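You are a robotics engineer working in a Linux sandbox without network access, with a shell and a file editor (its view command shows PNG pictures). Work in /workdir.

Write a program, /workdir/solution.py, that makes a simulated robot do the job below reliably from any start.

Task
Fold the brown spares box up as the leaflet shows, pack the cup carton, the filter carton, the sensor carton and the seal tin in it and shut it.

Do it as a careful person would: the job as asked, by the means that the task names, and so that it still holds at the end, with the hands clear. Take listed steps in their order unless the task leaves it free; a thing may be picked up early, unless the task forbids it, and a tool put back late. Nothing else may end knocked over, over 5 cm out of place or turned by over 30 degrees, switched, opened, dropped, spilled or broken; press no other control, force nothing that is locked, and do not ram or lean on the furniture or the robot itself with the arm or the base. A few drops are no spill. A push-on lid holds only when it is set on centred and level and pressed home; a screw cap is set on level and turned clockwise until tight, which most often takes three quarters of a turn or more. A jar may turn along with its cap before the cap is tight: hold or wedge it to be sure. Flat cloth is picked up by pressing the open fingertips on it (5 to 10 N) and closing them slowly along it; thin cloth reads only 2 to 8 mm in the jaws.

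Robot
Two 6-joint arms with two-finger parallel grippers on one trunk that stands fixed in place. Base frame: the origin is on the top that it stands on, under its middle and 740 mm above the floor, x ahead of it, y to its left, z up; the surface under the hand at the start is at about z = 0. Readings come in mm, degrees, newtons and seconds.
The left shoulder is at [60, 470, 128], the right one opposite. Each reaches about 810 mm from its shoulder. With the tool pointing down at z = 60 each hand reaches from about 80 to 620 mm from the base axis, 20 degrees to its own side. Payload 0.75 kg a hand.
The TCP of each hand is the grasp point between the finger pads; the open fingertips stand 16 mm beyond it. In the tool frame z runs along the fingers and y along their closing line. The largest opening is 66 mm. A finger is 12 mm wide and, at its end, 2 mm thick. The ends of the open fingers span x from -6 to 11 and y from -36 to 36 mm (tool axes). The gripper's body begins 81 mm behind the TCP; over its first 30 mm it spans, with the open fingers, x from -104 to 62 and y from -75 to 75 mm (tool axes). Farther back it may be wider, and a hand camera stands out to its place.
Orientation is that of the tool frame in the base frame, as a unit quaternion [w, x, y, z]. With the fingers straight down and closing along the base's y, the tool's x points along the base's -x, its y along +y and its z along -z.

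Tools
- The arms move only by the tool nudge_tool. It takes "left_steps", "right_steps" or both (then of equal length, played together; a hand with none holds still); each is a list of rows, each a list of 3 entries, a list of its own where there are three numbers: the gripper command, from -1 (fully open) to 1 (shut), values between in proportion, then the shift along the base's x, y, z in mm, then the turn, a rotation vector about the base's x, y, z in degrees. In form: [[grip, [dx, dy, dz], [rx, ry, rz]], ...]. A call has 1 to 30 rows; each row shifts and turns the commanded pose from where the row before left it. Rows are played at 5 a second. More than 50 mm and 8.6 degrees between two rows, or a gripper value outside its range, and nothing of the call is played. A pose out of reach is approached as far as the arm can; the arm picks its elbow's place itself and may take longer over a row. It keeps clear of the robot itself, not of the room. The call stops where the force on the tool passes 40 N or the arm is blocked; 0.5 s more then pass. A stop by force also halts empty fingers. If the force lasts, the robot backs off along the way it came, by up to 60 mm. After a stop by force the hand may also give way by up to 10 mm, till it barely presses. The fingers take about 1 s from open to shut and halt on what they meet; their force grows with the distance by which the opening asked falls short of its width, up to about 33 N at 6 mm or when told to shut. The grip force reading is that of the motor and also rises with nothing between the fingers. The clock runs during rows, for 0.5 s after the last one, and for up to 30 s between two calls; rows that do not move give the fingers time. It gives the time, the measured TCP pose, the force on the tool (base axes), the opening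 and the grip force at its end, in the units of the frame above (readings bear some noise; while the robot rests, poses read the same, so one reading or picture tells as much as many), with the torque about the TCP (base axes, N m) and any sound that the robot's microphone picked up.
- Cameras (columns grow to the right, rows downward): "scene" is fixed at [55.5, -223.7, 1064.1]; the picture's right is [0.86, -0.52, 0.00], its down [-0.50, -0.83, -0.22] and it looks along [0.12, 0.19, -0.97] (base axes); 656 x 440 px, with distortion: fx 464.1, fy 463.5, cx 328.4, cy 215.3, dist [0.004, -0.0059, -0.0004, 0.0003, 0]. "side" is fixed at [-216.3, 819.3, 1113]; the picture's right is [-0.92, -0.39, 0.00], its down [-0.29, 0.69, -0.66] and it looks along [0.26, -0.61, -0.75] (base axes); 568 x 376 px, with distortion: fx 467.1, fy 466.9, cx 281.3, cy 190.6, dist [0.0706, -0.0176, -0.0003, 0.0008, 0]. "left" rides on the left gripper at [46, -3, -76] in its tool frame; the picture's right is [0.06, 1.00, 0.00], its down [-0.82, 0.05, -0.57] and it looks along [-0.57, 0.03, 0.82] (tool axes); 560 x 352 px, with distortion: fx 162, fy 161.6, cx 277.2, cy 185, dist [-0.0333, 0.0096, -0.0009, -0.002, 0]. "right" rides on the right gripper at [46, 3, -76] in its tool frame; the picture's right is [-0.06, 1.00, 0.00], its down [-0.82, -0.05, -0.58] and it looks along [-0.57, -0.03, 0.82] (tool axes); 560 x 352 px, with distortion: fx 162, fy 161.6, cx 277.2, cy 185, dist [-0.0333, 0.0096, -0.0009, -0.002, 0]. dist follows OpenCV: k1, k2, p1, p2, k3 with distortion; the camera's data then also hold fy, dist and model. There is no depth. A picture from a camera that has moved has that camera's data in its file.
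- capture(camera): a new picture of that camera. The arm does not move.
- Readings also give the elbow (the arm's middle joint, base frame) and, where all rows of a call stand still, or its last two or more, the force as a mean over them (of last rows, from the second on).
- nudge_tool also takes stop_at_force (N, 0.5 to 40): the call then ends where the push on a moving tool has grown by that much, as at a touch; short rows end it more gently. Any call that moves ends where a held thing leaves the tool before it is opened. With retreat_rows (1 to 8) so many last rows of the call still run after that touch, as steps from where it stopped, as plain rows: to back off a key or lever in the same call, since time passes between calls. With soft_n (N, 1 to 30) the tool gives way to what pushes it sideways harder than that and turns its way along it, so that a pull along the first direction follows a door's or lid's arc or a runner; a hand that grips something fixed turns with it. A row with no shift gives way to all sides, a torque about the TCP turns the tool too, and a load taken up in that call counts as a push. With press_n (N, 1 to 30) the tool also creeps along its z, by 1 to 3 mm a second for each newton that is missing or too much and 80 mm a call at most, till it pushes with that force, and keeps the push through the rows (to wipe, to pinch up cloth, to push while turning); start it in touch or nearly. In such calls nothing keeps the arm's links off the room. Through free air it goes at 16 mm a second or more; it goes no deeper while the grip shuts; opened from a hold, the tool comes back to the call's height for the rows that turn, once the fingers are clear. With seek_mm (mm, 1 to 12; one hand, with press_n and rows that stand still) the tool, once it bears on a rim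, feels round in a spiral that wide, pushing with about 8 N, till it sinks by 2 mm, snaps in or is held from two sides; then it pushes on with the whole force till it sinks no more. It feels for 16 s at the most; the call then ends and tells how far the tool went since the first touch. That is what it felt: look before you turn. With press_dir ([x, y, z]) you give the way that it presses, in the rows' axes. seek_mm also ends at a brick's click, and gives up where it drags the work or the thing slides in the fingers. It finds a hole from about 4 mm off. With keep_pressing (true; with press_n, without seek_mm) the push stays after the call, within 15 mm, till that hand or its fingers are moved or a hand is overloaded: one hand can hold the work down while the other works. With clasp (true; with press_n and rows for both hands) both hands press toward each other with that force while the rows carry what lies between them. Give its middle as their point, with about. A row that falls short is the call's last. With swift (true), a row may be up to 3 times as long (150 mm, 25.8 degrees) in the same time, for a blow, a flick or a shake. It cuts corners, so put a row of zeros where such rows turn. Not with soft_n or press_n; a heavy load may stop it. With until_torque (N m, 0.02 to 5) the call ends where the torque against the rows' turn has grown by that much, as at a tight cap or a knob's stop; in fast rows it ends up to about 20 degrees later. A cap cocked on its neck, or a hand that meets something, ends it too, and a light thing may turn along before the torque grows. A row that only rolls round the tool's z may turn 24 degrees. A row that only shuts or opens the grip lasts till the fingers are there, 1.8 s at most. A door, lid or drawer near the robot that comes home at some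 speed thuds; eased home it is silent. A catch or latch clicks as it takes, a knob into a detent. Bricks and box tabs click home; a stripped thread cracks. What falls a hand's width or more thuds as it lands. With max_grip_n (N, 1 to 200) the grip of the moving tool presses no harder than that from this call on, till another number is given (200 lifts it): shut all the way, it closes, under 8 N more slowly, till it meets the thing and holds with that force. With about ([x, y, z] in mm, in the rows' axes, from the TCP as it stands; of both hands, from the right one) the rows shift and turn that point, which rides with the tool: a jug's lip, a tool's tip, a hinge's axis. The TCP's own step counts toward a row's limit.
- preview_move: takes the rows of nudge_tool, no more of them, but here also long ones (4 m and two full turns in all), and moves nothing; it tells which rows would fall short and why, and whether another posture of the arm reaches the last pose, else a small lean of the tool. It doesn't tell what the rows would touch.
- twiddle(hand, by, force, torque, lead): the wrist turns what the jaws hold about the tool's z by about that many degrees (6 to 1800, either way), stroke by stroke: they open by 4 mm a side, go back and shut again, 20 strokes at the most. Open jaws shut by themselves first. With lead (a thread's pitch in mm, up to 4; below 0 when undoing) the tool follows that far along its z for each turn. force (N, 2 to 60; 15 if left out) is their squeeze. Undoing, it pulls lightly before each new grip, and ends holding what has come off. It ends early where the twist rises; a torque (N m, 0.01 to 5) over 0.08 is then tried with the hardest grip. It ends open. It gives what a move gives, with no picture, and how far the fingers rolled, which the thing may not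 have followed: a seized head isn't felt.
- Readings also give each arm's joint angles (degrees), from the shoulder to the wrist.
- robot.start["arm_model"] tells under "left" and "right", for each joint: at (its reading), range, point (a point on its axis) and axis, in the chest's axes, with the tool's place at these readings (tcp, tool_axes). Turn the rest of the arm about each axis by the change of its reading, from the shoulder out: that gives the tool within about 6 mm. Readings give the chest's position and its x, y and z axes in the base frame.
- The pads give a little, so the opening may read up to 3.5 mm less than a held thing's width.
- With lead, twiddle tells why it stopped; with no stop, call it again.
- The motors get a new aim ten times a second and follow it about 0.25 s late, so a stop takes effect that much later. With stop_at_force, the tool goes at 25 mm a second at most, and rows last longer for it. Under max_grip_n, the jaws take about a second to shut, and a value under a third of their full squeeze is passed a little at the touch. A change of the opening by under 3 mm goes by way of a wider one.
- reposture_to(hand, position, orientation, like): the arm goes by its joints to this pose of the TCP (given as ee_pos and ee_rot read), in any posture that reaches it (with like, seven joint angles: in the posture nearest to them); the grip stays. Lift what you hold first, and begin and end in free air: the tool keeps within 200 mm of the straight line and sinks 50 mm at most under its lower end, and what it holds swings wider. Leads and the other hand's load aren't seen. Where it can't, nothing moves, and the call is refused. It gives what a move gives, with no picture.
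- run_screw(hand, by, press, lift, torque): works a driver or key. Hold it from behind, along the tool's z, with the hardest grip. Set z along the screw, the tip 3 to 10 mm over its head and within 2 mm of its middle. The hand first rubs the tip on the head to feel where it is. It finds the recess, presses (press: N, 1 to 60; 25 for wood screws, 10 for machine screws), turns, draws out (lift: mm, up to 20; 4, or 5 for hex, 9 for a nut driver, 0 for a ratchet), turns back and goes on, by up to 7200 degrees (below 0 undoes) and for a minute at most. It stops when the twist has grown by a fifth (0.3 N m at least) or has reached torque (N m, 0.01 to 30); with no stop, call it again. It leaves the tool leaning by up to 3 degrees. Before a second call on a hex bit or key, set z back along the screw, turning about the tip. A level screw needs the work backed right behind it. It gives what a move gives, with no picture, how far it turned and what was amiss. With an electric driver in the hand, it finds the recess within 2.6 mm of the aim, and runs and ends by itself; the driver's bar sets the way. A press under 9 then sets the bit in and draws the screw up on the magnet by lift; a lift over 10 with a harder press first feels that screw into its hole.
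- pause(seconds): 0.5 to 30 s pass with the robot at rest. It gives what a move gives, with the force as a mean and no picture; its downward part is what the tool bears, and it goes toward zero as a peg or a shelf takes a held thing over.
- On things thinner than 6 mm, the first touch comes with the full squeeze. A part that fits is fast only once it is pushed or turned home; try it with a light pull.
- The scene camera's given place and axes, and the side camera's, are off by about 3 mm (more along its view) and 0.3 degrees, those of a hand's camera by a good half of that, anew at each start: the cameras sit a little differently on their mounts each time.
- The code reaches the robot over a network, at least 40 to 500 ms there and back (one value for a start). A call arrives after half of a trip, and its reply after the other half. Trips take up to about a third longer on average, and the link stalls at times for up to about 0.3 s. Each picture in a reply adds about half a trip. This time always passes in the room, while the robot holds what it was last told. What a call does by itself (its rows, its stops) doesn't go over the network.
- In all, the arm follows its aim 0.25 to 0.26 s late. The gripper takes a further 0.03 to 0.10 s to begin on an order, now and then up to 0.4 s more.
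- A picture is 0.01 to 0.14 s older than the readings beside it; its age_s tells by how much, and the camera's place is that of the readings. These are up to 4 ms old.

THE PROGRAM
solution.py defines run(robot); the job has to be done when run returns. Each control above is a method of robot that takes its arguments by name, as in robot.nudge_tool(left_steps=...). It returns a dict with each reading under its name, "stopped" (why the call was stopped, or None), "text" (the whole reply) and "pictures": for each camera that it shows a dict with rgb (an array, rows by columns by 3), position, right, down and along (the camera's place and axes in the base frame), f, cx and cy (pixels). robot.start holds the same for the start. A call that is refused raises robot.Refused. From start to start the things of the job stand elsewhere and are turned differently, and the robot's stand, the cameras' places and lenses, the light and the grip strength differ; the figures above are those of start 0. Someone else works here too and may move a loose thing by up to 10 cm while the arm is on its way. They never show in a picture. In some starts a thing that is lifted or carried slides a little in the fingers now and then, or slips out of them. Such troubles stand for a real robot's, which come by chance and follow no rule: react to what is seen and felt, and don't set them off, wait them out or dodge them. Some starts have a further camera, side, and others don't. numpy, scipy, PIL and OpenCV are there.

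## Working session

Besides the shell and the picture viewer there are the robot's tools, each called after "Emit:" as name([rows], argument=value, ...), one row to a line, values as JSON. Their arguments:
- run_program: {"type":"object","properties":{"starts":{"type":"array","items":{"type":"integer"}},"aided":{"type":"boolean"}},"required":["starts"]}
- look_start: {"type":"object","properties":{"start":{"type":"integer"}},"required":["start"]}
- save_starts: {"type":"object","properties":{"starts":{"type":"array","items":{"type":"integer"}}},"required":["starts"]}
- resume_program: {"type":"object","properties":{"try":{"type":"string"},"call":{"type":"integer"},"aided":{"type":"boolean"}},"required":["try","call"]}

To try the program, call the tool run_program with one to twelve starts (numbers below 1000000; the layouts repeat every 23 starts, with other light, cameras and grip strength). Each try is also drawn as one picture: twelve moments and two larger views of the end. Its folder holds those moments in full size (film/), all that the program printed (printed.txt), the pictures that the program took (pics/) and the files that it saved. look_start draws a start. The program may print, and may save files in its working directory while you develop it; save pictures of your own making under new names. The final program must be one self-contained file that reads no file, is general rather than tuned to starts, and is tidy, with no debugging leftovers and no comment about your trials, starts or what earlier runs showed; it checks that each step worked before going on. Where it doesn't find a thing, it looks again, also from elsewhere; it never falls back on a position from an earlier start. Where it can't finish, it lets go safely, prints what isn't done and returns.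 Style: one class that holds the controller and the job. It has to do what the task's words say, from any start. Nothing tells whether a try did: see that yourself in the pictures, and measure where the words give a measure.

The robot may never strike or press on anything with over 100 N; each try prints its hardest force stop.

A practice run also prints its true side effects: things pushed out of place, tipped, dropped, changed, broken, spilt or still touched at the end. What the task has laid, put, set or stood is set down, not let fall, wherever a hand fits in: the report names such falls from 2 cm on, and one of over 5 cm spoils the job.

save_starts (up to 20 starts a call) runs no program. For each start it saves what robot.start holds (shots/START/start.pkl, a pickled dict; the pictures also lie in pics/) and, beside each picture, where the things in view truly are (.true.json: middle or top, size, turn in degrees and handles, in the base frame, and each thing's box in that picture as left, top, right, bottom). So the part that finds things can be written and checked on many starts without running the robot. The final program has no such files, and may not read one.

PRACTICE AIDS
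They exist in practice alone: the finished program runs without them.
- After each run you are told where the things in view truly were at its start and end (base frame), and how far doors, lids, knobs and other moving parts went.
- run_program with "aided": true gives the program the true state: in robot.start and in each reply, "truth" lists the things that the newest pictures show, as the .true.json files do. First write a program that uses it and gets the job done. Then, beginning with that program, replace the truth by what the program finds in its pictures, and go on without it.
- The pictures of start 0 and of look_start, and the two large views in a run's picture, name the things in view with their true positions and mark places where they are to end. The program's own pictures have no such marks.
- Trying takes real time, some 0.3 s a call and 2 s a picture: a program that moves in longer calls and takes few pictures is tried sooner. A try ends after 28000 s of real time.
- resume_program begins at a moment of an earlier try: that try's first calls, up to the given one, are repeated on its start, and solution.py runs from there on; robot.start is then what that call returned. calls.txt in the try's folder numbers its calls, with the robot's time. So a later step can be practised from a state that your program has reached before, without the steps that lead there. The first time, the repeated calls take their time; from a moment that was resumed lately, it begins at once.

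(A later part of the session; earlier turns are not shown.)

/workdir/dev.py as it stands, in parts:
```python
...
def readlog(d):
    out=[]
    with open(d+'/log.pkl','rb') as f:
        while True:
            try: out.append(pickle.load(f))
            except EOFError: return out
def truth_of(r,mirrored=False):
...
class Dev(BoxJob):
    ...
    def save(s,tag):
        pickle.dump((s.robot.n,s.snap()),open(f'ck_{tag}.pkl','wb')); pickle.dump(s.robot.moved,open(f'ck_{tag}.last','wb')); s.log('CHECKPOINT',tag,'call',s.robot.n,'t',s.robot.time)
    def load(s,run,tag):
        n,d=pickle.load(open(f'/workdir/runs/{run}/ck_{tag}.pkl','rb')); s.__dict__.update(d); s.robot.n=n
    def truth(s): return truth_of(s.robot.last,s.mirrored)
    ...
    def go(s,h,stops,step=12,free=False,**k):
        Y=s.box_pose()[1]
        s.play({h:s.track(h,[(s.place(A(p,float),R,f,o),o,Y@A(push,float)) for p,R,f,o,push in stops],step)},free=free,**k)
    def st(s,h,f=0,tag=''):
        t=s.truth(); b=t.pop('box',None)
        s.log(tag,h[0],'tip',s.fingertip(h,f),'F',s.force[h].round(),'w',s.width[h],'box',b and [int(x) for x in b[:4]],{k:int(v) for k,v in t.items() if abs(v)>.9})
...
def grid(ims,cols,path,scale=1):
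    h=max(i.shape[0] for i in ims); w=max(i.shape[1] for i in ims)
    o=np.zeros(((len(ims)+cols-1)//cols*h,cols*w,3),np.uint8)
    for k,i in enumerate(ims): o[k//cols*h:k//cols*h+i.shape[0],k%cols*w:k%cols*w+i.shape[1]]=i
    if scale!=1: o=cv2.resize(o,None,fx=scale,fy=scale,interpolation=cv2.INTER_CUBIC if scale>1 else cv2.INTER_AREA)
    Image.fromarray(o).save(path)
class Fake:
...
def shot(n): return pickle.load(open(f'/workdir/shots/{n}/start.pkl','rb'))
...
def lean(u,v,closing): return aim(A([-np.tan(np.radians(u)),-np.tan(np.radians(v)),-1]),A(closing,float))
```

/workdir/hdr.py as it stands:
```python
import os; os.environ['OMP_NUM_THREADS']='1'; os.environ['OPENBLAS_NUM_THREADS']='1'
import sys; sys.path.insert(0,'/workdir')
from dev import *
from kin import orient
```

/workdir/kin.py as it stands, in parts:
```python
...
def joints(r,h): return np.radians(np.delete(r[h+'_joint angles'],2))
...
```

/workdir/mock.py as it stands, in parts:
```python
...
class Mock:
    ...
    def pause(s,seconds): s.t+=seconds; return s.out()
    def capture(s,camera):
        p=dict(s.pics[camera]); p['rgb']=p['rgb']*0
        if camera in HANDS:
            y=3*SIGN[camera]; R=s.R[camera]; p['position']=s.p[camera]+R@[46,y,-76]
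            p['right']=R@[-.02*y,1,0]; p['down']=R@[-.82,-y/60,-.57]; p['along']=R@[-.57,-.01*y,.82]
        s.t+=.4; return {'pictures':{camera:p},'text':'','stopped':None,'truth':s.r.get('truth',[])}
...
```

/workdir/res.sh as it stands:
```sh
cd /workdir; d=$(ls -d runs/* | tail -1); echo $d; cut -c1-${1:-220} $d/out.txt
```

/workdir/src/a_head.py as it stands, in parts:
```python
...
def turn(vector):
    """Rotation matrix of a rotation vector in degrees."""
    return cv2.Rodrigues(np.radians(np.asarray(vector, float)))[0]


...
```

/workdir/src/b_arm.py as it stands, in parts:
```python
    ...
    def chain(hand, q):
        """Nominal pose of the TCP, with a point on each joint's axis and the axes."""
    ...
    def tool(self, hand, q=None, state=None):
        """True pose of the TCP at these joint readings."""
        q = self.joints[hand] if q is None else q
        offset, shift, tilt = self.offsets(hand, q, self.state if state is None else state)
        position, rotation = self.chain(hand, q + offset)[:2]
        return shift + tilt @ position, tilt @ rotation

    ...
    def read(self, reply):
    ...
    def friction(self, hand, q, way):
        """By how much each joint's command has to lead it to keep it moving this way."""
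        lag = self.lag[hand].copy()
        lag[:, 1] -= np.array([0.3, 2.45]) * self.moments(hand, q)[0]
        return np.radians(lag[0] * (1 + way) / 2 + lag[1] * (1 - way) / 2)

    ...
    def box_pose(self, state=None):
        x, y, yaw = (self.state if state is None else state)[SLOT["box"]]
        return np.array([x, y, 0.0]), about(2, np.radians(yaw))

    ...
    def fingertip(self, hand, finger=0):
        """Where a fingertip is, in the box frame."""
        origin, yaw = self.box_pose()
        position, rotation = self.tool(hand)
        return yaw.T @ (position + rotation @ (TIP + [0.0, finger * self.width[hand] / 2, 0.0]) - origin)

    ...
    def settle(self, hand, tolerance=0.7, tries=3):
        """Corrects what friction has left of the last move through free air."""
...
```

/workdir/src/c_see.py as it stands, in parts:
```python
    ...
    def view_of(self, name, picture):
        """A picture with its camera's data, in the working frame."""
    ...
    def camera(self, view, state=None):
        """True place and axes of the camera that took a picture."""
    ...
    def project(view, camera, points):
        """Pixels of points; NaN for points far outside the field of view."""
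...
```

Emit:
resume_program(try="011_start10", call=23, aided=true)

```text
start 10: the program ran to its end; ended at 82 s after 32 calls; force stops 0; side effects: sb box is still touched; picture: runs/015_start10/film.png
truly, at the start (base frame, mm): brown spares box middle [216.0, 93.0, 2.0], turned 1.0 degrees; cup carton middle [227.0, -287.0, 15.0], turned 140.0 degrees; brown spares box inside top [215.0, 95.0, 3.0], turned 1.0 degrees; filter carton middle [164.0, -227.0, 14.0], turned 131.0 degrees; sensor carton middle [286.0, -226.0, 14.0], turned 133.0 degrees; seal tin middle [224.0, -164.0, 14.0], turned 136.0 degrees; leaflet middle [492.0, 107.0, 133.0], turned -85.0 degrees; brown spares box right front ear middle [338.0, -2.0, 2.0], turned to -0.0 degrees (shut 90.0, open 0.0); brown spares box right side middle [336.0, 96.0, 2.0], turned to 0.0 degrees (shut 90.0, open 0.0); brown spares box front wall middle [218.0, -3.0, 2.0], turned to -0.0 degrees (shut 90.0, open 0.0); brown spares box wall top middle [218.0, -30.0, 2.0], turned to -0.0 degrees (shut 90.0, open 0.0); brown spares box inner wall middle [219.0, -57.0, 2.0], turned to 0.0 degrees (shut 90.0, open 0.0); brown spares box right back ear middle [334.0, 191.0, 2.0], turned to 0.0 degrees (shut 90.0, open 0.0); brown spares box back wall middle [213.0, 189.0, 2.0], turned to -0.0 degrees (shut 90.0, open 0.0); brown spares box left front ear middle [97.0, -7.0, 2.0], turned to -0.0 degrees (shut 90.0, open 0.0); brown spares box right lid wing middle [322.0, 285.0, 2.0], turned to 0.0 degrees (shut 90.0, open 0.0)
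truly, at the end (base frame, mm): brown spares box middle [212.0, 88.0, 2.0], turned 1.0 degrees; cup carton middle [227.0, -287.0, 15.0], turned 140.0 degrees; brown spares box inside top [212.0, 90.0, 3.0], turned 1.0 degrees; filter carton middle [164.0, -227.0, 14.0], turned 131.0 degrees; sensor carton middle [286.0, -226.0, 14.0], turned 133.0 degrees; seal tin middle [224.0, -164.0, 14.0], turned 136.0 degrees; brown spares box right side middle [332.0, 90.0, 2.0], turned to 0.7 degrees (shut 90.0, open 0.0); brown spares box front wall middle [213.0, -8.0, 2.0], turned to 0.0 degrees (shut 90.0, open 0.0); brown spares box left side middle [91.0, 86.0, 2.0], turned to 0.1 degrees (shut 90.0, open 0.0); brown spares box wall top middle [214.0, -35.0, 2.0], turned to -0.0 degrees (shut 90.0, open 0.0); brown spares box right front ear middle [334.0, -8.0, 2.0], turned to 0.0 degrees (shut 90.0, open 0.0); brown spares box right back ear middle [330.0, 185.0, 2.0], turned to 0.0 degrees (shut 90.0, open 0.0); brown spares box back wall middle [210.0, 184.0, 2.0], turned to 0.0 degrees (shut 90.0, open 0.0); brown spares box left front ear middle [93.0, -11.0, 2.0], turned to 0.0 degrees (shut 90.0, open 0.0); brown spares box inner wall middle [214.0, -62.0, 2.0], turned to -0.0 degrees (shut 90.0, open 0.0); leaflet middle [492.0, 107.0, 133.0], turned -85.0 degrees
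truly, parts that move: brown spares box right front ear turns from 90 (shut) to 0 (open) degrees: -0 at the start, -0 to -0 on the way, 0 at the end; brown spares box right side turns from 90 (shut) to 0 (open) degrees: 0 at the start, 0 to 11.2 on the way, 0.7 at the end; brown spares box front wall turns from 90 (shut) to 0 (open) degrees: -0 at the start, -0 to -0 on the way, 0 at the end; brown spares box wall top turns from 90 (shut) to 0 (open) degrees: -0 at the start, -0 to -0 on the way, -0 at the end; brown spares box inner wall turns from 90 (shut) to 0 (open) degrees: 0 at the start, 0 to 0 on the way, -0 at the end; brown spares box right back ear turns from 90 (shut) to 0 (open) degrees: 0 at the start, 0 to 0 on the way, 0 at the end; brown spares box back wall turns from 90 (shut) to 0 (open) degrees: -0 at the start, -0 to -0 on the way, 0 at the end; brown spares box left front ear turns from 90 (shut) to 0 (open) degrees: -0 at the start, -0 to -0 on the way, 0 at the end
```

```bash
/workdir/res.sh 400
```

```text
runs/015_start10
[24]  r tip [-21.  -16.8   7.8] F [ 0. 13. 20.] w 0.1 box [214, 89, 1, 0] {}
[27] == u8 v0 F6.5 from [145.9   1.2  -0.2] l tip [143.3   1.4  -0.4] F [ 5.  5. -0.] w 66.0 box [213, 89, 1, 0] {}
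[33] [143.1 1.2 0.4]:0 [143.2 1. 1.8]:2 [143.1 0.6 2.7]:3 [142.7 0.4 4.7]:6 [142.1 0.3 8. ]:10 [131.1 -7.3 15.1]:0
[35] off l tip [152.5   0.2  30.3] F [-2.  1. -8.] w 66.0 box [213, 88, 1, 0] {}
[38] == u8 v0 F6.5 from [146.6   0.1  -0.3] l tip [144.   -0.   -0.3] F [12. -2.  3.] w 66.0 box [212, 88, 1, 0] {}
[44] [143.6 -0.1 -0.3]:0 [143.7 -0. 1.1]:2 [143.4 -0.3 2.6]:3 [143.2 -0.4 5.7]:7 [142.4 -0.3 8.9]:11 [131.1 -7.3 13.2]:0
[46] off l tip [153.3  -0.7  29.7] F [-2.  1. -7.] w 66.0 box [212, 88, 1, 0] {}
[49] == u8 v0 F6.5 from [145.6  -0.3  -0.4] l tip [144.    0.1  -0.3] F [ 19. -11.   6.] w 66.0 box [212, 88, 1, 0] {}
[53] [143.9 0.1 0.6]:1 [143.9 -0.3 2.3]:3 [143.6 -0.3 3.5]:4 [132.8 -8. 5.9]:0
[55] off l tip [152.3  -0.2  29.3] F [-1.  1. -7.] w 66.0 box [212, 88, 1, 0] {}
[55] CHECKPOINT b call 55 t 82.2
```

```bash
cd /workdir; python3 - <<'E'
from dev import *
for run,rng in (('014_start10',list(range(42,54))+list(range(102,113))),('015_start10',list(range(26,34))+list(range(48,54)))):
    L=readlog('runs/'+run)
    for i,(n,k,r,s) in enumerate(L):
        c=i+23
        if n!='nudge_tool' or c not in rng: continue
        j=Dev(Fake(r),False); j.__dict__.update(s); j.read(r)
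        lag=np.degrees(j.order['left']-j.joints['left']); fr=np.degrees(j.friction('left',j.goal['left'],j.way['left']))
        q=j.joints['left']; p,R,pts,ax=j.chain('left',q); J=np.cross(ax,p+R@TIP+R[:,1]*33-pts)/1000
        tau=np.radians(lag-fr)*STIFFNESS
        F=np.linalg.lstsq(J[:3],tau[:3],rcond=None)[0]
        print(c,j.fingertip('left',1),'F',j.force['left'].round(),'T',np.array(r['left_torque'])*10,'lag',lag,'way',j.way['left'].round().astype(int),'Fest',F,int(truth_of(r).get('side+',-9)))
E
```

```text
42 [143.8   0.7  -0.5] F [9. 1. 2.] T [-3.  -5.2  0.2] lag [ 1.5 -0.6  0.3  1.2  0.7  0.2] way [1 0 1 1 1 1] Fest [-1.3 -7.1 -6.5] 1
43 [143.5   0.6  -0.1] F [ 6.  5. -6.] T [-3.1 -2.8  0.8] lag [ 1.4 -2.3 -0.5  1.2  0.6  0.3] way [ 1 -1 -1  1  1  1] Fest [-2.2 -5.8 -4.2] 1
44 [143.2   0.3   2.5] F [ 6.  6. -5.] T [ 0.9 -0.9  0.5] lag [ 1.4 -2.3 -0.2  1.2 -0.1 -0. ] way [ 1 -1 -1  1  1  1] Fest [-7.6  1.3 -1.5] 4
45 [143.1   0.1   2.7] F [12. -2. -3.] T [ 2.6 -0.1  0.1] lag [ 1.4 -2.3 -0.3  1.2  0.  -0. ] way [ 1 -1 -1  1  1  1] Fest [-7.4  1.1 -1.3] 4
46 [143.1  -0.2   3. ] F [10. -1. -4.] T [ 2.1 -0.3 -0.3] lag [ 1.4 -2.4 -0.3  1.2  0.1 -0. ] way [ 1 -1 -1  1  1  1] Fest [-7.3  1.2 -0.8] 5
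47 [143.2  -0.3   3.2] F [ 8.  1. -5.] T [-0.2 -2.5  0.9] lag [ 1.4 -2.4 -0.3  1.2  0.3 -0. ] way [ 1 -1 -1  1  1  1] Fest [-7.6  1.5  0.1] 5
48 [143.1  -0.4   3.4] F [12. -3. -5.] T [-0.1 -2.   0.4] lag [ 1.4 -2.5 -0.4  1.1  0.4  0. ] way [ 1 -1 -1  0  1  1] Fest [-7.3  1.2  0.6] 5
49 [142.7  -0.3   3.7] F [10. -2. -6.] T [-1.8 -3.3  0.7] lag [ 1.4 -2.6 -0.5  1.1  0.6  0.1] way [ 1 -1 -1  0  1  1] Fest [-6.9  0.6  1.9] 5
50 [142.7  -0.4   5.1] F [ 8.  0. -8.] T [-2.3 -4.   0.2] lag [ 1.4 -2.6 -0.5  1.   0.7  0.2] way [ 1 -1 -1  0  1  1] Fest [-7.6  1.4  2.8] 7
51 [142.3  -0.5   6.2] F [ 9.  1. -9.] T [-2.4 -3.7  0.4] lag [ 1.4 -2.8 -0.5  1.   0.9  0.3] way [ 1 -1 -1  0  1  1] Fest [-8.4  2.4  5.3] 9
52 [141.7  -0.6  10.7] F [11. -3. -8.] T [-2.1 -3.2 -0.5] lag [ 1.4 -2.7 -0.4  1.   0.9  0.4] way [ 1 -1 -1 -1  1  1] Fest [-9.4  3.3  4.8] 14
102 [144.6   2.9  -0.1] F [12. -4.  2.] T [-0.4 -2.9 -1. ] lag [ 1.3 -0.8 -0.2  0.9  0.7  0.3] way [1 0 1 1 1 1] Fest [  6.5 -15.9 -13.4] 2
103 [144.4   2.6   0.9] F [ 4.  5. -7.] T [-2.1 -3.1 -0.4] lag [ 1.3 -1.9 -0.9  0.9  0.5  0.3] way [ 1 -1 -1  1  1  1] Fest [  5.1 -14.  -11.3] 3
104 [144.7   2.6   1.7] F [ 8.  2. -4.] T [ 1.3 -1.5 -0.2] lag [ 1.3 -2.  -0.9  0.9  0.3  0.2] way [ 1 -1 -1  1  1  1] Fest [  2.1 -10.5  -8.9] 4
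105 [144.7   2.4   2. ] F [ 7.  0. -5.] T [ 1.3 -1.4 -0.4] lag [ 1.3 -2.  -0.9  0.9  0.4  0.2] way [ 1 -1 -1  1  1  1] Fest [  2.  -10.2  -8.3] 4
106 [144.6   2.2   2.2] F [ 5.  4. -6.] T [-0.4 -2.9 -0.1] lag [ 1.3 -2.1 -1.   0.8  0.5  0.1] way [ 1 -1 -1  1  1  1] Fest [  2.2 -10.6  -8.1] 4
107 [144.5   2.1   2.6] F [ 4.  5. -7.] T [-1.3 -3.7 -0.3] lag [ 1.3 -2.1 -0.9  0.8  0.5  0.1] way [ 1 -1 -1  1  1  1] Fest [ 1.4 -9.5 -6.8] 5
108 [144.4   2.1   3.1] F [ 4.  4. -6.] T [-1.7 -3.   0. ] lag [ 1.3 -2.2 -0.9  0.8  0.6  0.1] way [ 1 -1 -1  1  1  1] Fest [ 1.2 -9.2 -6.1] 5
109 [144.2   1.8   3.6] F [ 8. -0. -7.] T [-1.5 -2.6  0. ] lag [ 1.3 -2.4 -0.9  0.7  0.8  0.1] way [ 1 -1 -1  1  1  1] Fest [-0.3 -7.4 -3.3] 6
110 [144.1   2.1   4.4] F [ 8.  2. -8.] T [-3.3 -1.4  0.5] lag [ 1.3 -2.5 -1.   1.   0.9  0.2] way [ 1 -1 -1  1  1  1] Fest [-0.7 -6.5 -1.4] 7
111 [143.8   2.1   6.4] F [ 8.  3. -8.] T [-3.  -1.5  0.3] lag [ 1.3 -2.6 -0.9  1.   1.   0.2] way [ 1 -1 -1  1  1  1] Fest [-1.8 -5.2  0.4] 10
112 [143.3   2.   10.6] F [ 9.  0. -8.] T [-3.5 -1.5  0.1] lag [ 1.3 -2.5 -0.9  1.   1.   0.3] way [ 1 -1 -1  0  1  1] Fest [-2.4 -4.7  0.3] 14
26 [145.9   1.2  -0.2] F [ 13. -12.  -1.] T [ 2.6  0.9 -0.9] lag [ 0.4 -2.2  0.   0.1 -0.   0.3] way [ 1 -1  1  1 -1  1] Fest [ 4.4 -7.  -6.4] 0
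27 [143.3   1.4  -0.4] F [ 5.  5. -0.] T [-3.4 -3.7  0.3] lag [ 1.4 -0.7  0.2  1.1  0.6  0.2] way [1 0 1 1 1 1] Fest [ 0.4 -8.7 -7.8] 0
28 [143.1   1.2   0.4] F [ 6.  4. -6.] T [ 0.4 -1.5  0.4] lag [ 1.4 -2.3 -0.5  1.1  0.3  0.1] way [ 1 -1 -1  1  1  1] Fest [-1.9 -5.7 -4.6] 0
29 [143.2   1.    1.8] F [ 4.  6. -8.] T [-1.1 -3.2  0.6] lag [ 1.4 -2.4 -0.5  1.1  0.2  0.2] way [ 1 -1 -1  1  1  1] Fest [-4.8 -2.1 -1.4] 2
30 [143.1   0.6   2.7] F [ 4.  5. -8.] T [-1.9 -3.6  0.4] lag [ 1.3 -2.5 -0.5  1.   0.3  0.2] way [ 1 -1 -1  1  1  1] Fest [-6.  -0.5  1. ] 3
31 [142.7   0.4   4.7] F [ 6.  4. -9.] T [-2.3 -3.   0.5] lag [ 1.3 -2.8 -0.4  1.1  0.3  0.1] way [ 1 -1 -1  0  1  1] Fest [-9.6  4.5  6.5] 6
32 [142.1   0.3   8. ] F [  6.   4. -10.] T [-2.3 -3.2  0.3] lag [ 1.3 -3.  -0.2  1.   0.2  0.2] way [ 1 -1 -1  0  1  1] Fest [-13.1   8.8  10.4] 10
33 [131.1  -7.3  15.1] F [ 3. -3. -5.] T [-2.  -2.9  0.2] lag [ 0.2 -2.6 -0.3  0.2  0.   0.2] way [ 1 -1 -1  0  1  1] Fest [-5.7  7.8  3.8] 0
48 [145.6  -0.3  -0.4] F [ 13. -12.  -1.] T [ 2.6  1.1 -0.9] lag [ 0.2 -2.4  0.3  0.2 -0.1  0.1] way [ 1 -1  1  1 -1  1] Fest [ 0.1 -0.6 -2. ] 0
49 [144.    0.1  -0.3] F [ 19. -11.   6.] T [ 2.5 -0.9 -0.6] lag [ 1.3 -0.8  0.4  1.1  0.7  0.2] way [1 0 1 1 1 1] Fest [-2.9 -4.3 -4.8] 0
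50 [143.9   0.1   0.6] F [ 7.  3. -7.] T [-3.1 -2.5  1.1] lag [ 1.4 -2.3 -0.3  1.1  0.4  0.2] way [ 1 -1 -1  1  1  1] Fest [-4.7 -2.1 -2.3] 1
51 [143.9  -0.3   2.3] F [ 4.  7. -7.] T [-2.  -2.4  1.1] lag [ 1.3 -2.5 -0.3  1.1  0.2  0. ] way [ 1 -1 -1  1  1  1] Fest [-8.5  3.   1.5] 3
52 [143.6  -0.3   3.5] F [ 5.  6. -8.] T [-2.4 -3.2  1.1] lag [ 1.3 -2.6 -0.2  1.1  0.2  0.1] way [ 1 -1 -1  1  1  1] Fest [-9.7  4.6  3.5] 4
53 [132.8  -8.    5.9] F [ 2. -2. -8.] T [-1.7 -2.5  0.2] lag [ 0.1 -2.9 -0.   0.2 -0.   0.1] way [ 1 -1 -1  0  1  1] Fest [-10.3  14.1   9.4] 0
```

```bash
cd /workdir; cat hdr.py - > solution.py <<'E'
def arc(th,L):
    t=np.radians(th)
    if th<=90: return L*np.cos(t)+1.5*np.sin(t)-.14*min(th/6,10), 1.5+L*np.sin(t)-1.5*np.cos(t)-min(th/6,10)
    return (L-10)*np.cos(t)+1.5*np.sin(t), 1.5+(L-10)*np.sin(t)-1.5*np.cos(t)
def run(robot):
    j=Dev(robot); j.load('015_start10','b'); go,st=j.go,j.st
    b=j.truth()['box']; j.state[SLOT['box']]=[b[0]+4.6,b[1]+.7,b[2]]
    RL=lean(8,0,[1,0,0])
    RE=lean(0,8,[0,1,0]); RE=RE if RE[0,0]>0 else lean(0,8,[0,-1,0]); f=int(np.sign(RE[1,1]))
    go('left',[([125,130,30],RL,1,66,Z),([117,131,30],RE,f,66,Z)],12,True)
    for top in (45,70,90,110,130,150):
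        th0=j.truth().get('back ear+',0)
        a,z=arc(th0,55)
        go('left',[([117,68.5+a+8,50],RE,f,66,Z),([117,68.5+a+8,z],RE,f,66,Z)],10)
        if th0<10: go('left',[([117,123.5,0],RE,f,66,[0,0,-2]),([117,123.5,0],RE,f,66,[0,-5,-2])],2)
        go('left',[([117,68.5+arc(th,55)[0],arc(th,55)[1]],RE,f,66,[0,-5*(th<30),0]) for th in np.linspace(th0,top,9)],4); st('left',f,f'top{top}')
        if top==110: j.robot.pause(seconds=6); st('left',f,'held')
        go('left',[([117,68.5+arc(th,55)[0],arc(th,55)[1]+3],RE,f,66,Z) for th in np.linspace(top,20,5)]+[([117,130,50],RE,f,66,Z)],12); st('left',f,'off')
        j.robot.pause(seconds=4); st('left',f)
    j.robot.pause(seconds=25); st('left',f)
E
python3 mock.py 015_start10 b; grep CLOSE tmp/mock/out.txt
```

```text
mock ok, calls 35 time 142
```

Emit:
resume_program(try="015_start10", call=55, aided=true)

```text
start 10: the program ran to its end; ended at 218 s after 30 calls; force stops 0; side effects: sb box is still touched; picture: runs/016_start10/film.png
truly, at the start (base frame, mm): brown spares box middle [216.0, 93.0, 2.0], turned 1.0 degrees; cup carton middle [227.0, -287.0, 15.0], turned 140.0 degrees; brown spares box inside top [215.0, 95.0, 3.0], turned 1.0 degrees; filter carton middle [164.0, -227.0, 14.0], turned 131.0 degrees; sensor carton middle [286.0, -226.0, 14.0], turned 133.0 degrees; seal tin middle [224.0, -164.0, 14.0], turned 136.0 degrees; leaflet middle [492.0, 107.0, 133.0], turned -85.0 degrees; brown spares box right front ear middle [338.0, -2.0, 2.0], turned to -0.0 degrees (shut 90.0, open 0.0); brown spares box right side middle [336.0, 96.0, 2.0], turned to 0.0 degrees (shut 90.0, open 0.0); brown spares box front wall middle [218.0, -3.0, 2.0], turned to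 -0.0 degrees (shut 90.0, open 0.0); brown spares box wall top middle [218.0, -30.0, 2.0], turned to -0.0 degrees (shut 90.0, open 0.0); brown spares box inner wall middle [219.0, -57.0, 2.0], turned to 0.0 degrees (shut 90.0, open 0.0); brown spares box right back ear middle [334.0, 191.0, 2.0], turned to 0.0 degrees (shut 90.0, open 0.0); brown spares box back wall middle [213.0, 189.0, 2.0], turned to -0.0 degrees (shut 90.0, open 0.0); brown spares box left front ear middle [97.0, -7.0, 2.0], turned to -0.0 degrees (shut 90.0, open 0.0); brown spares box right lid wing middle [322.0, 285.0, 2.0], turned to 0.0 degrees (shut 90.0, open 0.0)
truly, at the end (base frame, mm): brown spares box middle [212.0, 87.0, 2.0], turned 0.0 degrees; cup carton middle [227.0, -287.0, 15.0], turned 140.0 degrees; brown spares box inside top [212.0, 89.0, 3.0], turned 0.0 degrees; filter carton middle [164.0, -227.0, 14.0], turned 131.0 degrees; sensor carton middle [286.0, -226.0, 14.0], turned 133.0 degrees; seal tin middle [224.0, -164.0, 14.0], turned 136.0 degrees; brown spares box right back ear middle [332.0, 162.0, 28.0], turned to 76.6 degrees (shut 90.0, open 0.0); brown spares box front wall middle [213.0, -9.0, 2.0], turned to 0.0 degrees (shut 90.0, open 0.0); brown spares box left side middle [91.0, 86.0, 2.0], turned to 0.1 degrees (shut 90.0, open 0.0); brown spares box wall top middle [213.0, -36.0, 2.0], turned to -0.0 degrees (shut 90.0, open 0.0); brown spares box right lid wing middle [321.0, 277.0, 2.0], turned to -0.0 degrees (shut 90.0, open 0.0); brown spares box back wall middle [211.0, 183.0, 2.0], turned to 0.0 degrees (shut 90.0, open 0.0); brown spares box left front ear middle [92.0, -11.0, 2.0], turned to 0.0 degrees (shut 90.0, open 0.0); brown spares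 box right side middle [333.0, 88.0, 2.0], turned to 0.0 degrees (shut 90.0, open 0.0); brown spares box inner wall middle [213.0, -63.0, 2.0], turned to -0.0 degrees (shut 90.0, open 0.0); brown spares box left back ear middle [91.0, 181.0, 2.0], turned to 0.2 degrees (shut 90.0, open 0.0)
truly, parts that move: brown spares box right front ear turns from 90 (shut) to 0 (open) degrees: -0 at the start, -0 to -0 on the way, 0 at the end; brown spares box right side turns from 90 (shut) to 0 (open) degrees: 0 at the start, 0 to 11.2 on the way, 0 at the end; brown spares box front wall turns from 90 (shut) to 0 (open) degrees: -0 at the start, -0 to -0 on the way, 0 at the end; brown spares box wall top turns from 90 (shut) to 0 (open) degrees: -0 at the start, -0 to -0 on the way, -0 at the end; brown spares box inner wall turns from 90 (shut) to 0 (open) degrees: 0 at the start, 0 to 0 on the way, -0 at the end; brown spares box right back ear turns from 90 (shut) to 0 (open) degrees: 0 at the start, 0 to 144.9 on the way, 76.6 at the end; brown spares box back wall turns from 90 (shut) to 0 (open) degrees: -0 at the start, -0 to 0.1 on the way, 0 at the end; brown spares box left front ear turns from 90 (shut) to 0 (open) degrees: -0 at the start, -0 to -0 on the way, 0 at the end
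```

```bash
/workdir/res.sh 400
```

```text
runs/016_start10
[59] top45 l tip [118.8 106.9  32.6] F [-9.  9. -2.] w 66.0 box [212, 87, 1, 0] {}
[60] off l tip [119.  129.1  49.9] F [-2.  0. -8.] w 66.0 box [212, 87, 1, 0] {}
[61]  l tip [119.  129.1  49.9] F [-2.  0. -8.] w 66.0 box [212, 87, 1, 0] {}
[64] top70 l tip [118.8  87.3  42.8] F [-8. 10. -2.] w 66.0 box [212, 87, 0, 0] {'back ear+': 7}
[65] off l tip [119.7 129.8  50.3] F [-1.  1. -8.] w 66.0 box [212, 87, 0, 0] {'back ear+': 7}
[66]  l tip [119.7 129.8  50.3] F [-1.  1. -8.] w 66.0 box [212, 87, 0, 0] {'back ear+': 7}
[69] top90 l tip [117.9  69.2  47.2] F [-8. 11. -0.] w 66.0 box [212, 87, 0, 0] {'back ear+': 87}
[70] off l tip [117.8 131.8  50.6] F [-2.  1. -8.] w 66.0 box [212, 87, 0, 0] {'back ear+': 43}
[71]  l tip [117.8 131.8  50.6] F [-2.  1. -8.] w 66.0 box [212, 87, 0, 0] {'back ear+': 43}
[73] top110 l tip [117.8  55.8  44.9] F [-9. 11. -1.] w 66.0 box [212, 87, 0, 0] {'back ear+': 104}
[74] held l tip [117.8  55.8  44.9] F [-9. 11. -1.] w 66.0 box [212, 87, 0, 0] {'back ear+': 106}
[75] off l tip [117.7 130.1  49.8] F [-2. -0. -8.] w 66.0 box [212, 87, 0, 0] {'back ear+': 61}
[76]  l tip [117.7 130.1  49.8] F [-2. -0. -8.] w 66.0 box [212, 87, 0, 0] {'back ear+': 61}
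[78] top130 l tip [118.2  41.1  37.9] F [-8. 11.  1.] w 66.0 box [212, 87, 0, 0] {'back ear+': 125}
[79] off l tip [118.2 130.1  50.3] F [-1.  1. -8.] w 66.0 box [212, 87, 0, 0] {'back ear+': 66}
[80]  l tip [118.2 130.1  50.3] F [-1.  1. -8.] w 66.0 box [212, 87, 0, 0] {'back ear+': 66}
[82] top150 l tip [118.7  30.6  27.4] F [-8. 12.  1.] w 66.0 box [212, 87, 0, 0] {'back ear+': 144}
[83] off l tip [118.1 130.6  50. ] F [-2.  0. -7.] w 66.0 box [212, 87, 0, 0] {'back ear+': 76}
[84]  l tip [118.1 130.6  50. ] F [-2.  0. -7.] w 66.0 box [212, 87, 0, 0] {'back ear+': 76}
[85]  l tip [118.1 130.6  50. ] F [-2.  0. -7.] w 66.0 box [212, 87, 0, 0] {'back ear+': 76}
```

```bash
cd /workdir; cat hdr.py - > solution.py <<'E'
def arc(th,L):
    t=np.radians(th)
    if th<=90: return L*np.cos(t)+1.5*np.sin(t)-.14*min(th/6,10), 1.5+L*np.sin(t)-1.5*np.cos(t)-min(th/6,10)
    return (L-10)*np.cos(t)+1.5*np.sin(t), 1.5+(L-10)*np.sin(t)-1.5*np.cos(t)
def run(robot):
    j=Dev(robot); L=readlog('/workdir/runs/016_start10'); j.__dict__.update(L[-1][3]); j.robot.n=85; go,st=j.go,j.st
    RE=lean(0,8,[0,1,0]); RE=RE if RE[0,0]>0 else lean(0,8,[0,-1,0]); f=int(np.sign(RE[1,1]))
    for top,hold in ((150,0),(150,0),(150,4),(150,10),(150,30),(165,0),(165,10),(180,0),(180,10)):
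        th0=j.truth().get('back ear+',0)
        a,z=arc(th0-15,55)
        go('left',[([117,68.5+a+4,z],RE,f,66,Z)]+[([117,68.5+arc(th,55)[0],arc(th,55)[1]+3*(th>170),],RE,f,66,Z) for th in np.linspace(th0,top,5)],10); st('left',f,f'top{top} {hold}')
        if hold: j.robot.pause(seconds=hold); st('left',f,'held')
        go('left',[([117,68.5+arc(th,55)[0],arc(th,55)[1]+3],RE,f,66,Z) for th in np.linspace(top-15,55,4)],20); st('left',f,'off')
    j.robot.pause(seconds=25); st('left',f)
E
python3 mock.py 015_start10 b; grep CLOSE tmp/mock/out.txt
```

```text
mock ok, calls 24 time 156
```

Emit:
resume_program(try="016_start10", call=85, aided=true)

```text
start 10: the program ran to its end; ended at 360 s after 24 calls; force stops 0; side effects: sb box is still touched; picture: runs/017_start10/film.png
truly, at the start (base frame, mm): brown spares box middle [216.0, 93.0, 2.0], turned 1.0 degrees; cup carton middle [227.0, -287.0, 15.0], turned 140.0 degrees; brown spares box inside top [215.0, 95.0, 3.0], turned 1.0 degrees; filter carton middle [164.0, -227.0, 14.0], turned 131.0 degrees; sensor carton middle [286.0, -226.0, 14.0], turned 133.0 degrees; seal tin middle [224.0, -164.0, 14.0], turned 136.0 degrees; leaflet middle [492.0, 107.0, 133.0], turned -85.0 degrees; brown spares box right front ear middle [338.0, -2.0, 2.0], turned to -0.0 degrees (shut 90.0, open 0.0); brown spares box right side middle [336.0, 96.0, 2.0], turned to 0.0 degrees (shut 90.0, open 0.0); brown spares box front wall middle [218.0, -3.0, 2.0], turned to -0.0 degrees (shut 90.0, open 0.0); brown spares box wall top middle [218.0, -30.0, 2.0], turned to -0.0 degrees (shut 90.0, open 0.0); brown spares box inner wall middle [219.0, -57.0, 2.0], turned to 0.0 degrees (shut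 90.0, open 0.0); brown spares box right back ear middle [334.0, 191.0, 2.0], turned to 0.0 degrees (shut 90.0, open 0.0); brown spares box back wall middle [213.0, 189.0, 2.0], turned to -0.0 degrees (shut 90.0, open 0.0); brown spares box left front ear middle [97.0, -7.0, 2.0], turned to -0.0 degrees (shut 90.0, open 0.0); brown spares box right lid wing middle [322.0, 285.0, 2.0], turned to 0.0 degrees (shut 90.0, open 0.0)
truly, at the end (base frame, mm): brown spares box middle [212.0, 87.0, 2.0], turned 0.0 degrees; cup carton middle [227.0, -287.0, 15.0], turned 140.0 degrees; brown spares box inside top [212.0, 88.0, 3.0], turned 0.0 degrees; filter carton middle [164.0, -227.0, 14.0], turned 131.0 degrees; sensor carton middle [286.0, -226.0, 14.0], turned 133.0 degrees; seal tin middle [224.0, -164.0, 14.0], turned 136.0 degrees; brown spares box right back ear middle [332.0, 149.0, 28.0], turned to 103.7 degrees (shut 90.0, open 0.0); brown spares box front wall middle [213.0, -9.0, 2.0], turned to 0.0 degrees (shut 90.0, open 0.0); brown spares box right side middle [333.0, 87.0, 2.0], turned to 0.0 degrees (shut 90.0, open 0.0); brown spares box left side middle [91.0, 86.0, 2.0], turned to 0.1 degrees (shut 90.0, open 0.0); brown spares box wall top middle [213.0, -36.0, 2.0], turned to -0.0 degrees (shut 90.0, open 0.0); brown spares box back wall middle [212.0, 183.0, 2.0], turned to 0.1 degrees (shut 90.0, open 0.0); brown spares box left front ear middle [92.0, -11.0, 2.0], turned to 0.0 degrees (shut 90.0, open 0.0); brown spares box right lid wing middle [321.0, 277.0, 2.0], turned to -0.0 degrees (shut 90.0, open 0.0); brown spares box inner wall middle [213.0, -63.0, 2.0], turned to -0.0 degrees (shut 90.0, open 0.0); brown spares box left back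 ear middle [91.0, 181.0, 2.0], turned to 0.2 degrees (shut 90.0, open 0.0)
truly, parts that move: brown spares box right front ear turns from 90 (shut) to 0 (open) degrees: -0 at the start, -0 to -0 on the way, 0 at the end; brown spares box right side turns from 90 (shut) to 0 (open) degrees: 0 at the start, 0 to 0.7 on the way, 0 at the end; brown spares box front wall turns from 90 (shut) to 0 (open) degrees: -0 at the start, -0 to -0 on the way, 0 at the end; brown spares box wall top turns from 90 (shut) to 0 (open) degrees: -0 at the start, -0 to -0 on the way, -0 at the end; brown spares box inner wall turns from 90 (shut) to 0 (open) degrees: 0 at the start, 0 to 0 on the way, -0 at the end; brown spares box right back ear turns from 90 (shut) to 0 (open) degrees: 0 at the start, 0 to 172 on the way, 103.7 at the end; brown spares box back wall turns from 90 (shut) to 0 (open) degrees: -0 at the start, -0 to 0.1 on the way, 0.1 at the end; brown spares box left front ear turns from 90 (shut) to 0 (open) degrees: -0 at the start, -0 to -0 on the way, 0 at the end
```

```bash
/workdir/res.sh 400
```

```text
runs/017_start10
[86] top150 0 l tip [118.9  30.3  27.1] F [-8. 11.  1.] w 66.0 box [212, 87, 0, 0] {'back ear+': 145}
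[87] off l tip [118.  100.1  39.7] F [ 10. -10.  -1.] w 66.0 box [212, 87, 0, 0] {'back ear+': 79}
[88] top150 0 l tip [118.8  31.4  27.2] F [-8. 11.  1.] w 66.0 box [212, 87, 0, 0] {'back ear+': 144}
[89] off l tip [117.7 101.   40.2] F [ 10. -10.  -2.] w 66.0 box [212, 87, 0, 0] {'back ear+': 81}
[90] top150 4 l tip [119.1  30.3  27.3] F [-8. 11.  0.] w 66.0 box [212, 87, 0, 0] {'back ear+': 145}
[91] held l tip [119.1  30.3  27.3] F [-8. 11.  0.] w 66.0 box [212, 87, 0, 0] {'back ear+': 146}
[92] off l tip [119.  101.8  40. ] F [ 10. -11.  -1.] w 66.0 box [212, 87, 0, 0] {'back ear+': 86}
[93] top150 10 l tip [119.5  30.4  26.5] F [-8. 11.  1.] w 66.0 box [212, 87, 0, 0] {'back ear+': 145}
[94] held l tip [119.5  30.4  26.5] F [-8. 11.  1.] w 66.0 box [212, 87, 0, 0] {'back ear+': 147}
[95] off l tip [119.1 100.9  39.9] F [ 9. -9. -1.] w 66.0 box [212, 87, 0, 0] {'back ear+': 88}
[96] top150 30 l tip [119.2  30.   26.3] F [-8. 10.  0.] w 66.0 box [212, 87, 0, 0] {'back ear+': 146}
[97] held l tip [119.2  30.   26.3] F [-8. 10.  0.] w 66.0 box [212, 87, 0, 0] {'back ear+': 149}
[98] off l tip [118.3 100.7  39.8] F [ 10. -10.  -2.] w 66.0 box [212, 87, 0, 0] {'back ear+': 89}
[99] top165 0 l tip [119.5  25.3  15.6] F [-7. 12.  1.] w 66.0 box [212, 87, 0, 0] {'back ear+': 162}
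[100] off l tip [117.8  99.7  39.8] F [  9. -10.  -1.] w 66.0 box [212, 87, 0, 0] {'back ear+': 92}
[101] top165 10 l tip [118.7  26.8  15.3] F [-8. 12.  2.] w 66.0 box [212, 87, 0, 0] {'back ear+': 161}
[102] held l tip [118.7  26.8  15.3] F [-8. 12.  2.] w 66.0 box [212, 87, 0, 0] {'back ear+': 162}
[103] off l tip [119.2 101.2  39.4] F [  9. -11.  -1.] w 66.0 box [212, 87, 0, 0] {'back ear+': 97}
[104] top180 0 l tip [119.   22.4   8.5] F [-1.  2.  6.] w 66.0 box [212, 87, 0, 0] {'back ear+': 172}
[105] off l tip [117.8 101.2  39.2] F [  9. -10.  -2.] w 66.0 box [212, 87, 0, 0] {'back ear+': 99}
[106] top180 10 l tip [117.6  25.3   8. ] F [-7. 11.  6.] w 66.0 box [212, 87, 0, 0] {'back ear+': 172}
[107] held l tip [117.6  25.3   8. ] F [-7. 11.  6.] w 66.0 box [212, 87, 0, 0] {'back ear+': 172}
[108] off l tip [117.8  99.7  40.1] F [  9. -10.  -2.] w 66.0 box [212, 87, 0, 0] {'back ear+': 103}
[109]  l tip [117.8  99.7  40.1] F [  9. -10.  -2.] w 66.0 box [212, 87, 0, 0] {'back ear+': 103}
```

```bash
cd /workdir
python3 - <<'E'
from dev import *
L=readlog('runs/016_start10')
for i,(n,k,r,s) in enumerate(L[:11]):
    if n!='nudge_tool': continue
    j=Dev(Fake(r),False); j.__dict__.update(s); j.read(r)
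    p,R=j.tool('left'); Y=j.box_pose()[1]
    print(i+55,j.fingertip('left',1),j.fingertip('left',-1),'F',j.force['left'].round(),truth_of(r).get('box'), (Y.T@R).round(2)[:,1]*100)
E
```

```text
56 [118.3  66.2  39.7] [117.8 131.6  30.8] F [-0.  0.  2.] [212.0, 88.0, 1.0, 0, 2.0] [  1. -99.  14.]
57 [118.7  66.4  10.8] [118.6 131.8   1.7] F [ 2. -2.  6.] [212.0, 88.0, 1.0, 0, 2.0] [  0. -99.  14.]
58 [118.7  56.8  10.6] [118.5 122.1   1.3] F [-6. 13. -1.] [212.0, 88.0, 1.0, 0, 2.0] [  0. -99.  14.]
59 [118.6  41.5  41.8] [118.8 106.9  32.6] F [-9.  9. -2.] [212.0, 87.0, 1.0, 0, 2.0] [ -0. -99.  14.]
60 [118.7  63.8  59.1] [119.  129.1  49.9] F [-2.  0. -8.] [212.0, 87.0, 1.0, 0, 2.0] [ -0. -99.  14.]
62 [118.4  66.7  11.3] [118.4 132.    2. ] F [ 2. -2.  5.] [212.0, 87.0, 1.0, 0, 2.0] [  0. -99.  14.]
63 [117.8  56.   10.2] [117.9 121.4   0.7] F [-6. 12. -2.] [212.0, 87.0, 1.0, 0, 2.0] [ -0. -99.  14.]
64 [118.8  21.9  52.1] [118.8  87.3  42.8] F [-8. 10. -2.] [212.0, 87.0, 0.0, 0, 2.0] [  0. -99.  14.]
65 [120.   64.4  59.5] [119.7 129.8  50.3] F [-1.  1. -8.] [212.0, 87.0, 0.0, 0, 2.0] [  0. -99.  14.]
```

```bash
cd /workdir; cat hdr.py - > solution.py <<'E'
def run(robot):
    j=Dev(robot); j.load('015_start10','b'); go,st=j.go,j.st
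    b=j.truth()['box']; j.state[SLOT['box']]=[b[0]+4.6,b[1]+.7,b[2]]
    R=lean(0,0,[1,0,0])
    go('left',[([130,112,30],R,0,50,Z),([124,112,12],R,0,50,Z)],10,True); j.settle('left',.5); st('left',-1,'above'); j.capture('left')
    go('left',[([124,112,-2.5],R,0,50,Z)],3); st('left',-1,'down'); j.capture('left')
    go('left',[([121.2,112,-2.5],R,0,44,Z),([121.2,112,-2.5],R,0,30,Z)],2,max_grip_n=10); j.robot.pause(seconds=.5); j.read(j.robot.last); st('left',-1,'shut'); j.capture('left')
    for th in (3,10,20,35,50):
        t=np.radians(th)
        go('left',[([121.2,68.5+43.5*np.cos(t),43.5*np.sin(t)-1],R,0,30,Z)],3); st('left',-1,f'th{th}')
    j.robot.pause(seconds=3); j.capture('left'); st('left',-1)
    go('left',[([121.2,68.5+43.5*np.cos(t),43.5*np.sin(t)-1],R,0,54,Z)]*3); st('left',-1,'open')
    j.save('c')
    go('left',[([121.2,92,5],R,0,54,Z)],4); st('left',-1,'low')
    go('left',[([121.2,92,5],R,0,30,Z)]*4,max_grip_n=25); st('left',-1,'shut'); j.capture('left')
    for th in (5,10,20,30,40,50):
        T=turn([0,-th,0]); c=A([96.5,0,1.5])
        go('left',[(c+T@(A([121.2,92,5])-c),T@R,0,30,Z)],5); st('left',-1,f'th{th}')
    j.robot.pause(seconds=3); j.capture('left'); j.capture('side'); st('left',-1)
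    go('left',[(c+T@(A([121.2,92,5])-c),T@R,0,66,Z),(c+T@(A([121.2,92,55])-c),T@R,0,66,Z)]); st('left',-1,'off')
E
python3 mock.py 015_start10 b; grep CLOSE tmp/mock/out.txt
```

```text
mock ok, calls 24 time 42
[85] CLOSE arms -26
```

```bash
cd /workdir; sed -i 's/A(\[121.2,92,55\])/A([121.2,145,15])/' solution.py; python3 mock.py 015_start10 b; grep CLOSE tmp/mock/out.txt
```

```text
mock ok, calls 24 time 42
```

Emit:
resume_program(try="015_start10", call=55, aided=true)

```text
start 10: the program ran to its end; ended at 131 s after 31 calls; force stops 0; side effects: sb box is still touched; sb box lid is still touched; picture: runs/018_start10/film.png
truly, at the start (base frame, mm): brown spares box middle [216.0, 93.0, 2.0], turned 1.0 degrees; cup carton middle [227.0, -287.0, 15.0], turned 140.0 degrees; brown spares box inside top [215.0, 95.0, 3.0], turned 1.0 degrees; filter carton middle [164.0, -227.0, 14.0], turned 131.0 degrees; sensor carton middle [286.0, -226.0, 14.0], turned 133.0 degrees; seal tin middle [224.0, -164.0, 14.0], turned 136.0 degrees; leaflet middle [492.0, 107.0, 133.0], turned -85.0 degrees; brown spares box right front ear middle [338.0, -2.0, 2.0], turned to -0.0 degrees (shut 90.0, open 0.0); brown spares box right side middle [336.0, 96.0, 2.0], turned to 0.0 degrees (shut 90.0, open 0.0); brown spares box front wall middle [218.0, -3.0, 2.0], turned to -0.0 degrees (shut 90.0, open 0.0); brown spares box wall top middle [218.0, -30.0, 2.0], turned to -0.0 degrees (shut 90.0, open 0.0); brown spares box inner wall middle [219.0, -57.0, 2.0], turned to 0.0 degrees (shut 90.0, open 0.0); brown spares box right back ear middle [334.0, 191.0, 2.0], turned to 0.0 degrees (shut 90.0, open 0.0); brown spares box back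 wall middle [213.0, 189.0, 2.0], turned to -0.0 degrees (shut 90.0, open 0.0); brown spares box left front ear middle [97.0, -7.0, 2.0], turned to -0.0 degrees (shut 90.0, open 0.0); brown spares box right lid wing middle [322.0, 285.0, 2.0], turned to 0.0 degrees (shut 90.0, open 0.0)
truly, at the end (base frame, mm): brown spares box middle [212.0, 87.0, 2.0], turned 1.0 degrees; cup carton middle [227.0, -287.0, 15.0], turned 140.0 degrees; brown spares box inside top [212.0, 89.0, 3.0], turned 1.0 degrees; filter carton middle [164.0, -227.0, 14.0], turned 131.0 degrees; sensor carton middle [286.0, -226.0, 14.0], turned 133.0 degrees; seal tin middle [224.0, -164.0, 14.0], turned 136.0 degrees; brown spares box right back ear middle [324.0, 181.0, 22.0], turned to 24.7 degrees (shut 90.0, open 0.0); brown spares box right lid wing middle [320.0, 278.0, 2.0], turned to 0.1 degrees (shut 90.0, open 0.0); brown spares box front wall middle [213.0, -8.0, 2.0], turned to 0.0 degrees (shut 90.0, open 0.0); brown spares box left side middle [91.0, 86.0, 2.0], turned to 0.1 degrees (shut 90.0, open 0.0); brown spares box wall top middle [213.0, -36.0, 2.0], turned to -0.0 degrees (shut 90.0, open 0.0); brown spares box lid middle [210.0, 274.0, 2.0], turned to -0.0 degrees (shut 90.0, open 0.0); brown spares box back wall middle [211.0, 183.0, 2.0], turned to 0.0 degrees (shut 90.0, open 0.0); brown spares box left front ear middle [92.0, -11.0, 2.0], turned to 0.0 degrees (shut 90.0, open 0.0); brown spares box inner wall middle [213.0, -63.0, 2.0], turned to -0.0 degrees (shut 90.0, open 0.0); brown spares box right side middle [330.0, 89.0, 12.0], turned to 25.7 degrees (shut 90.0, open 0.0)
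truly, parts that move: brown spares box right front ear turns from 90 (shut) to 0 (open) degrees: -0 at the start, -0 to -0 on the way, 0 at the end; brown spares box right side turns from 90 (shut) to 0 (open) degrees: 0 at the start, -0.1 to 50.7 on the way, 25.7 at the end; brown spares box front wall turns from 90 (shut) to 0 (open) degrees: -0 at the start, -0 to -0 on the way, 0 at the end; brown spares box wall top turns from 90 (shut) to 0 (open) degrees: -0 at the start, -0 to -0 on the way, -0 at the end; brown spares box inner wall turns from 90 (shut) to 0 (open) degrees: 0 at the start, 0 to 0 on the way, -0 at the end; brown spares box right back ear turns from 90 (shut) to 0 (open) degrees: 0 at the start, 0 to 48.7 on the way, 24.7 at the end; brown spares box back wall turns from 90 (shut) to 0 (open) degrees: -0 at the start, -0 to 0.1 on the way, 0 at the end; brown spares box left front ear turns from 90 (shut) to 0 (open) degrees: -0 at the start, -0 to -0 on the way, 0 at the end
```

```bash
/workdir/res.sh 400
```

```text
runs/018_start10
[59] above l tip [101.2 111.3  12.5] F [ 6. -7. -3.] w 49.8 box [212, 88, 1, 0] {}
[61] down l tip [100.1 113.1  -0.6] F [ 3. -2. 15.] w 49.9 box [212, 88, 1, 0] {}
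[64] shut l tip [100.8 112.   -0.4] F [ 6. -4. -1.] w 40.1 box [212, 88, 1, 0] {'side+': 1}
[66] th3 l tip [101.  111.6   1.6] F [ 1.  1. -6.] w 39.9 box [212, 88, 1, 0] {'side+': 1, 'back ear+': 2}
[67] th10 l tip [100.7 111.5   5.1] F [  0.   3. -10.] w 39.8 box [212, 88, 1, 0] {'side+': 1, 'back ear+': 7}
[68] th20 l tip [100.4 110.4  11.7] F [  1.   3. -10.] w 39.7 box [212, 88, 1, 0] {'side+': 1, 'back ear+': 16}
[69] th35 l tip [ 99.9 107.2  20.2] F [ -2.   4. -11.] w 39.7 box [212, 88, 1, 0] {'side+': 2, 'back ear+': 28}
[70] th50 l tip [101.4  98.8  30.7] F [-6.  8. -4.] w 39.2 box [212, 87, 1, 0] {'back ear+': 46}
[72]  l tip [101.4  98.8  30.7] F [-6.  8. -4.] w 39.2 box [212, 87, 1, 0] {'back ear+': 48}
[73] open l tip [94.  96.4 32.2] F [-2.  3. -2.] w 54.3 box [212, 87, 0, 0] {'back ear+': 23}
[73] CHECKPOINT c call 73 t 108.8
[74] low l tip [94.6 93.3  4.2] F [ 2. -2.  5.] w 54.3 box [212, 87, 0, 0] {'back ear+': 23}
[75] shut l tip [101.2  94.    3.2] F [ 5. -1.  7.] w 41.6 box [212, 87, 1, 0] {'side+': 1, 'back ear+': 21}
[77] th5 l tip [100.9  94.2   3.2] F [ 13. -10.  -5.] w 41.6 box [212, 87, 1, 0] {'side+': 5, 'back ear+': 21}
[78] th10 l tip [100.7  94.    3.6] F [ 12. -10.  -4.] w 41.6 box [212, 87, 1, 0] {'side+': 10, 'back ear+': 21}
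[79] th20 l tip [100.2  93.9   4.4] F [ 10. -11.  -5.] w 41.6 box [212, 87, 1, 0] {'side+': 20, 'back ear+': 21}
[80] th30 l tip [99.5 94.   4.8] F [ 11. -11.  -6.] w 41.6 box [212, 87, 1, 0] {'side+': 30, 'back ear+': 21}
[81] th40 l tip [98.4 93.6  5.9] F [ 3. -1.  6.] w 41.6 box [212, 87, 1, 0] {'side+': 40, 'back ear+': 23}
[82] th50 l tip [97.6 93.6  6. ] F [ 4. -1.  6.] w 41.6 box [212, 87, 1, 0] {'side+': 50, 'back ear+': 23}
[85]  l tip [97.6 93.6  6. ] F [ 4. -1.  6.] w 41.6 box [212, 87, 1, 0] {'side+': 50, 'back ear+': 23}
[86] off l tip [ 80.9 143.3   4.6] F [  2. -10.  -3.] w 65.4 box [212, 87, 1, 0] {'side+': 25, 'back ear+': 24}
```

```bash
cd /workdir
python3 - <<'E'
from dev import *
ims=[]
for n in (20,13,11,4,15,19):
    st=shot(n); j=Dev(Fake(st),False); j.mirrored=n in (2,5,7,15,19); j.read(st)
    v=j.view_of('scene',st['pictures']['scene'])
    X,Y=np.meshgrid(np.arange(-120,560,1.7),np.arange(620,-560,-1.7))
    px=j.project(v,j.camera(v),np.stack([X,Y,0*X],-1)).astype(np.float32)
    im=cv2.remap(v['rgb'],px[...,0],px[...,1],cv2.INTER_LINEAR).clip(0,255).astype(np.uint8)
    for x in range(-100,560,100): im[::4,int((x+120)/1.7)]=(255,0,0)
    for y in range(-500,620,100): im[int((620-y)/1.7),::4]=(255,0,0)
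    for (x,y) in ((0,0),(60,470),(60,-470)): cv2.circle(im,(int((x+120)/1.7),int((620-y)/1.7)),3,(255,255,0),-1)
    ims.append(im)
grid(ims,3,'tmp/a.png')
E
```

```text
(no output)
```

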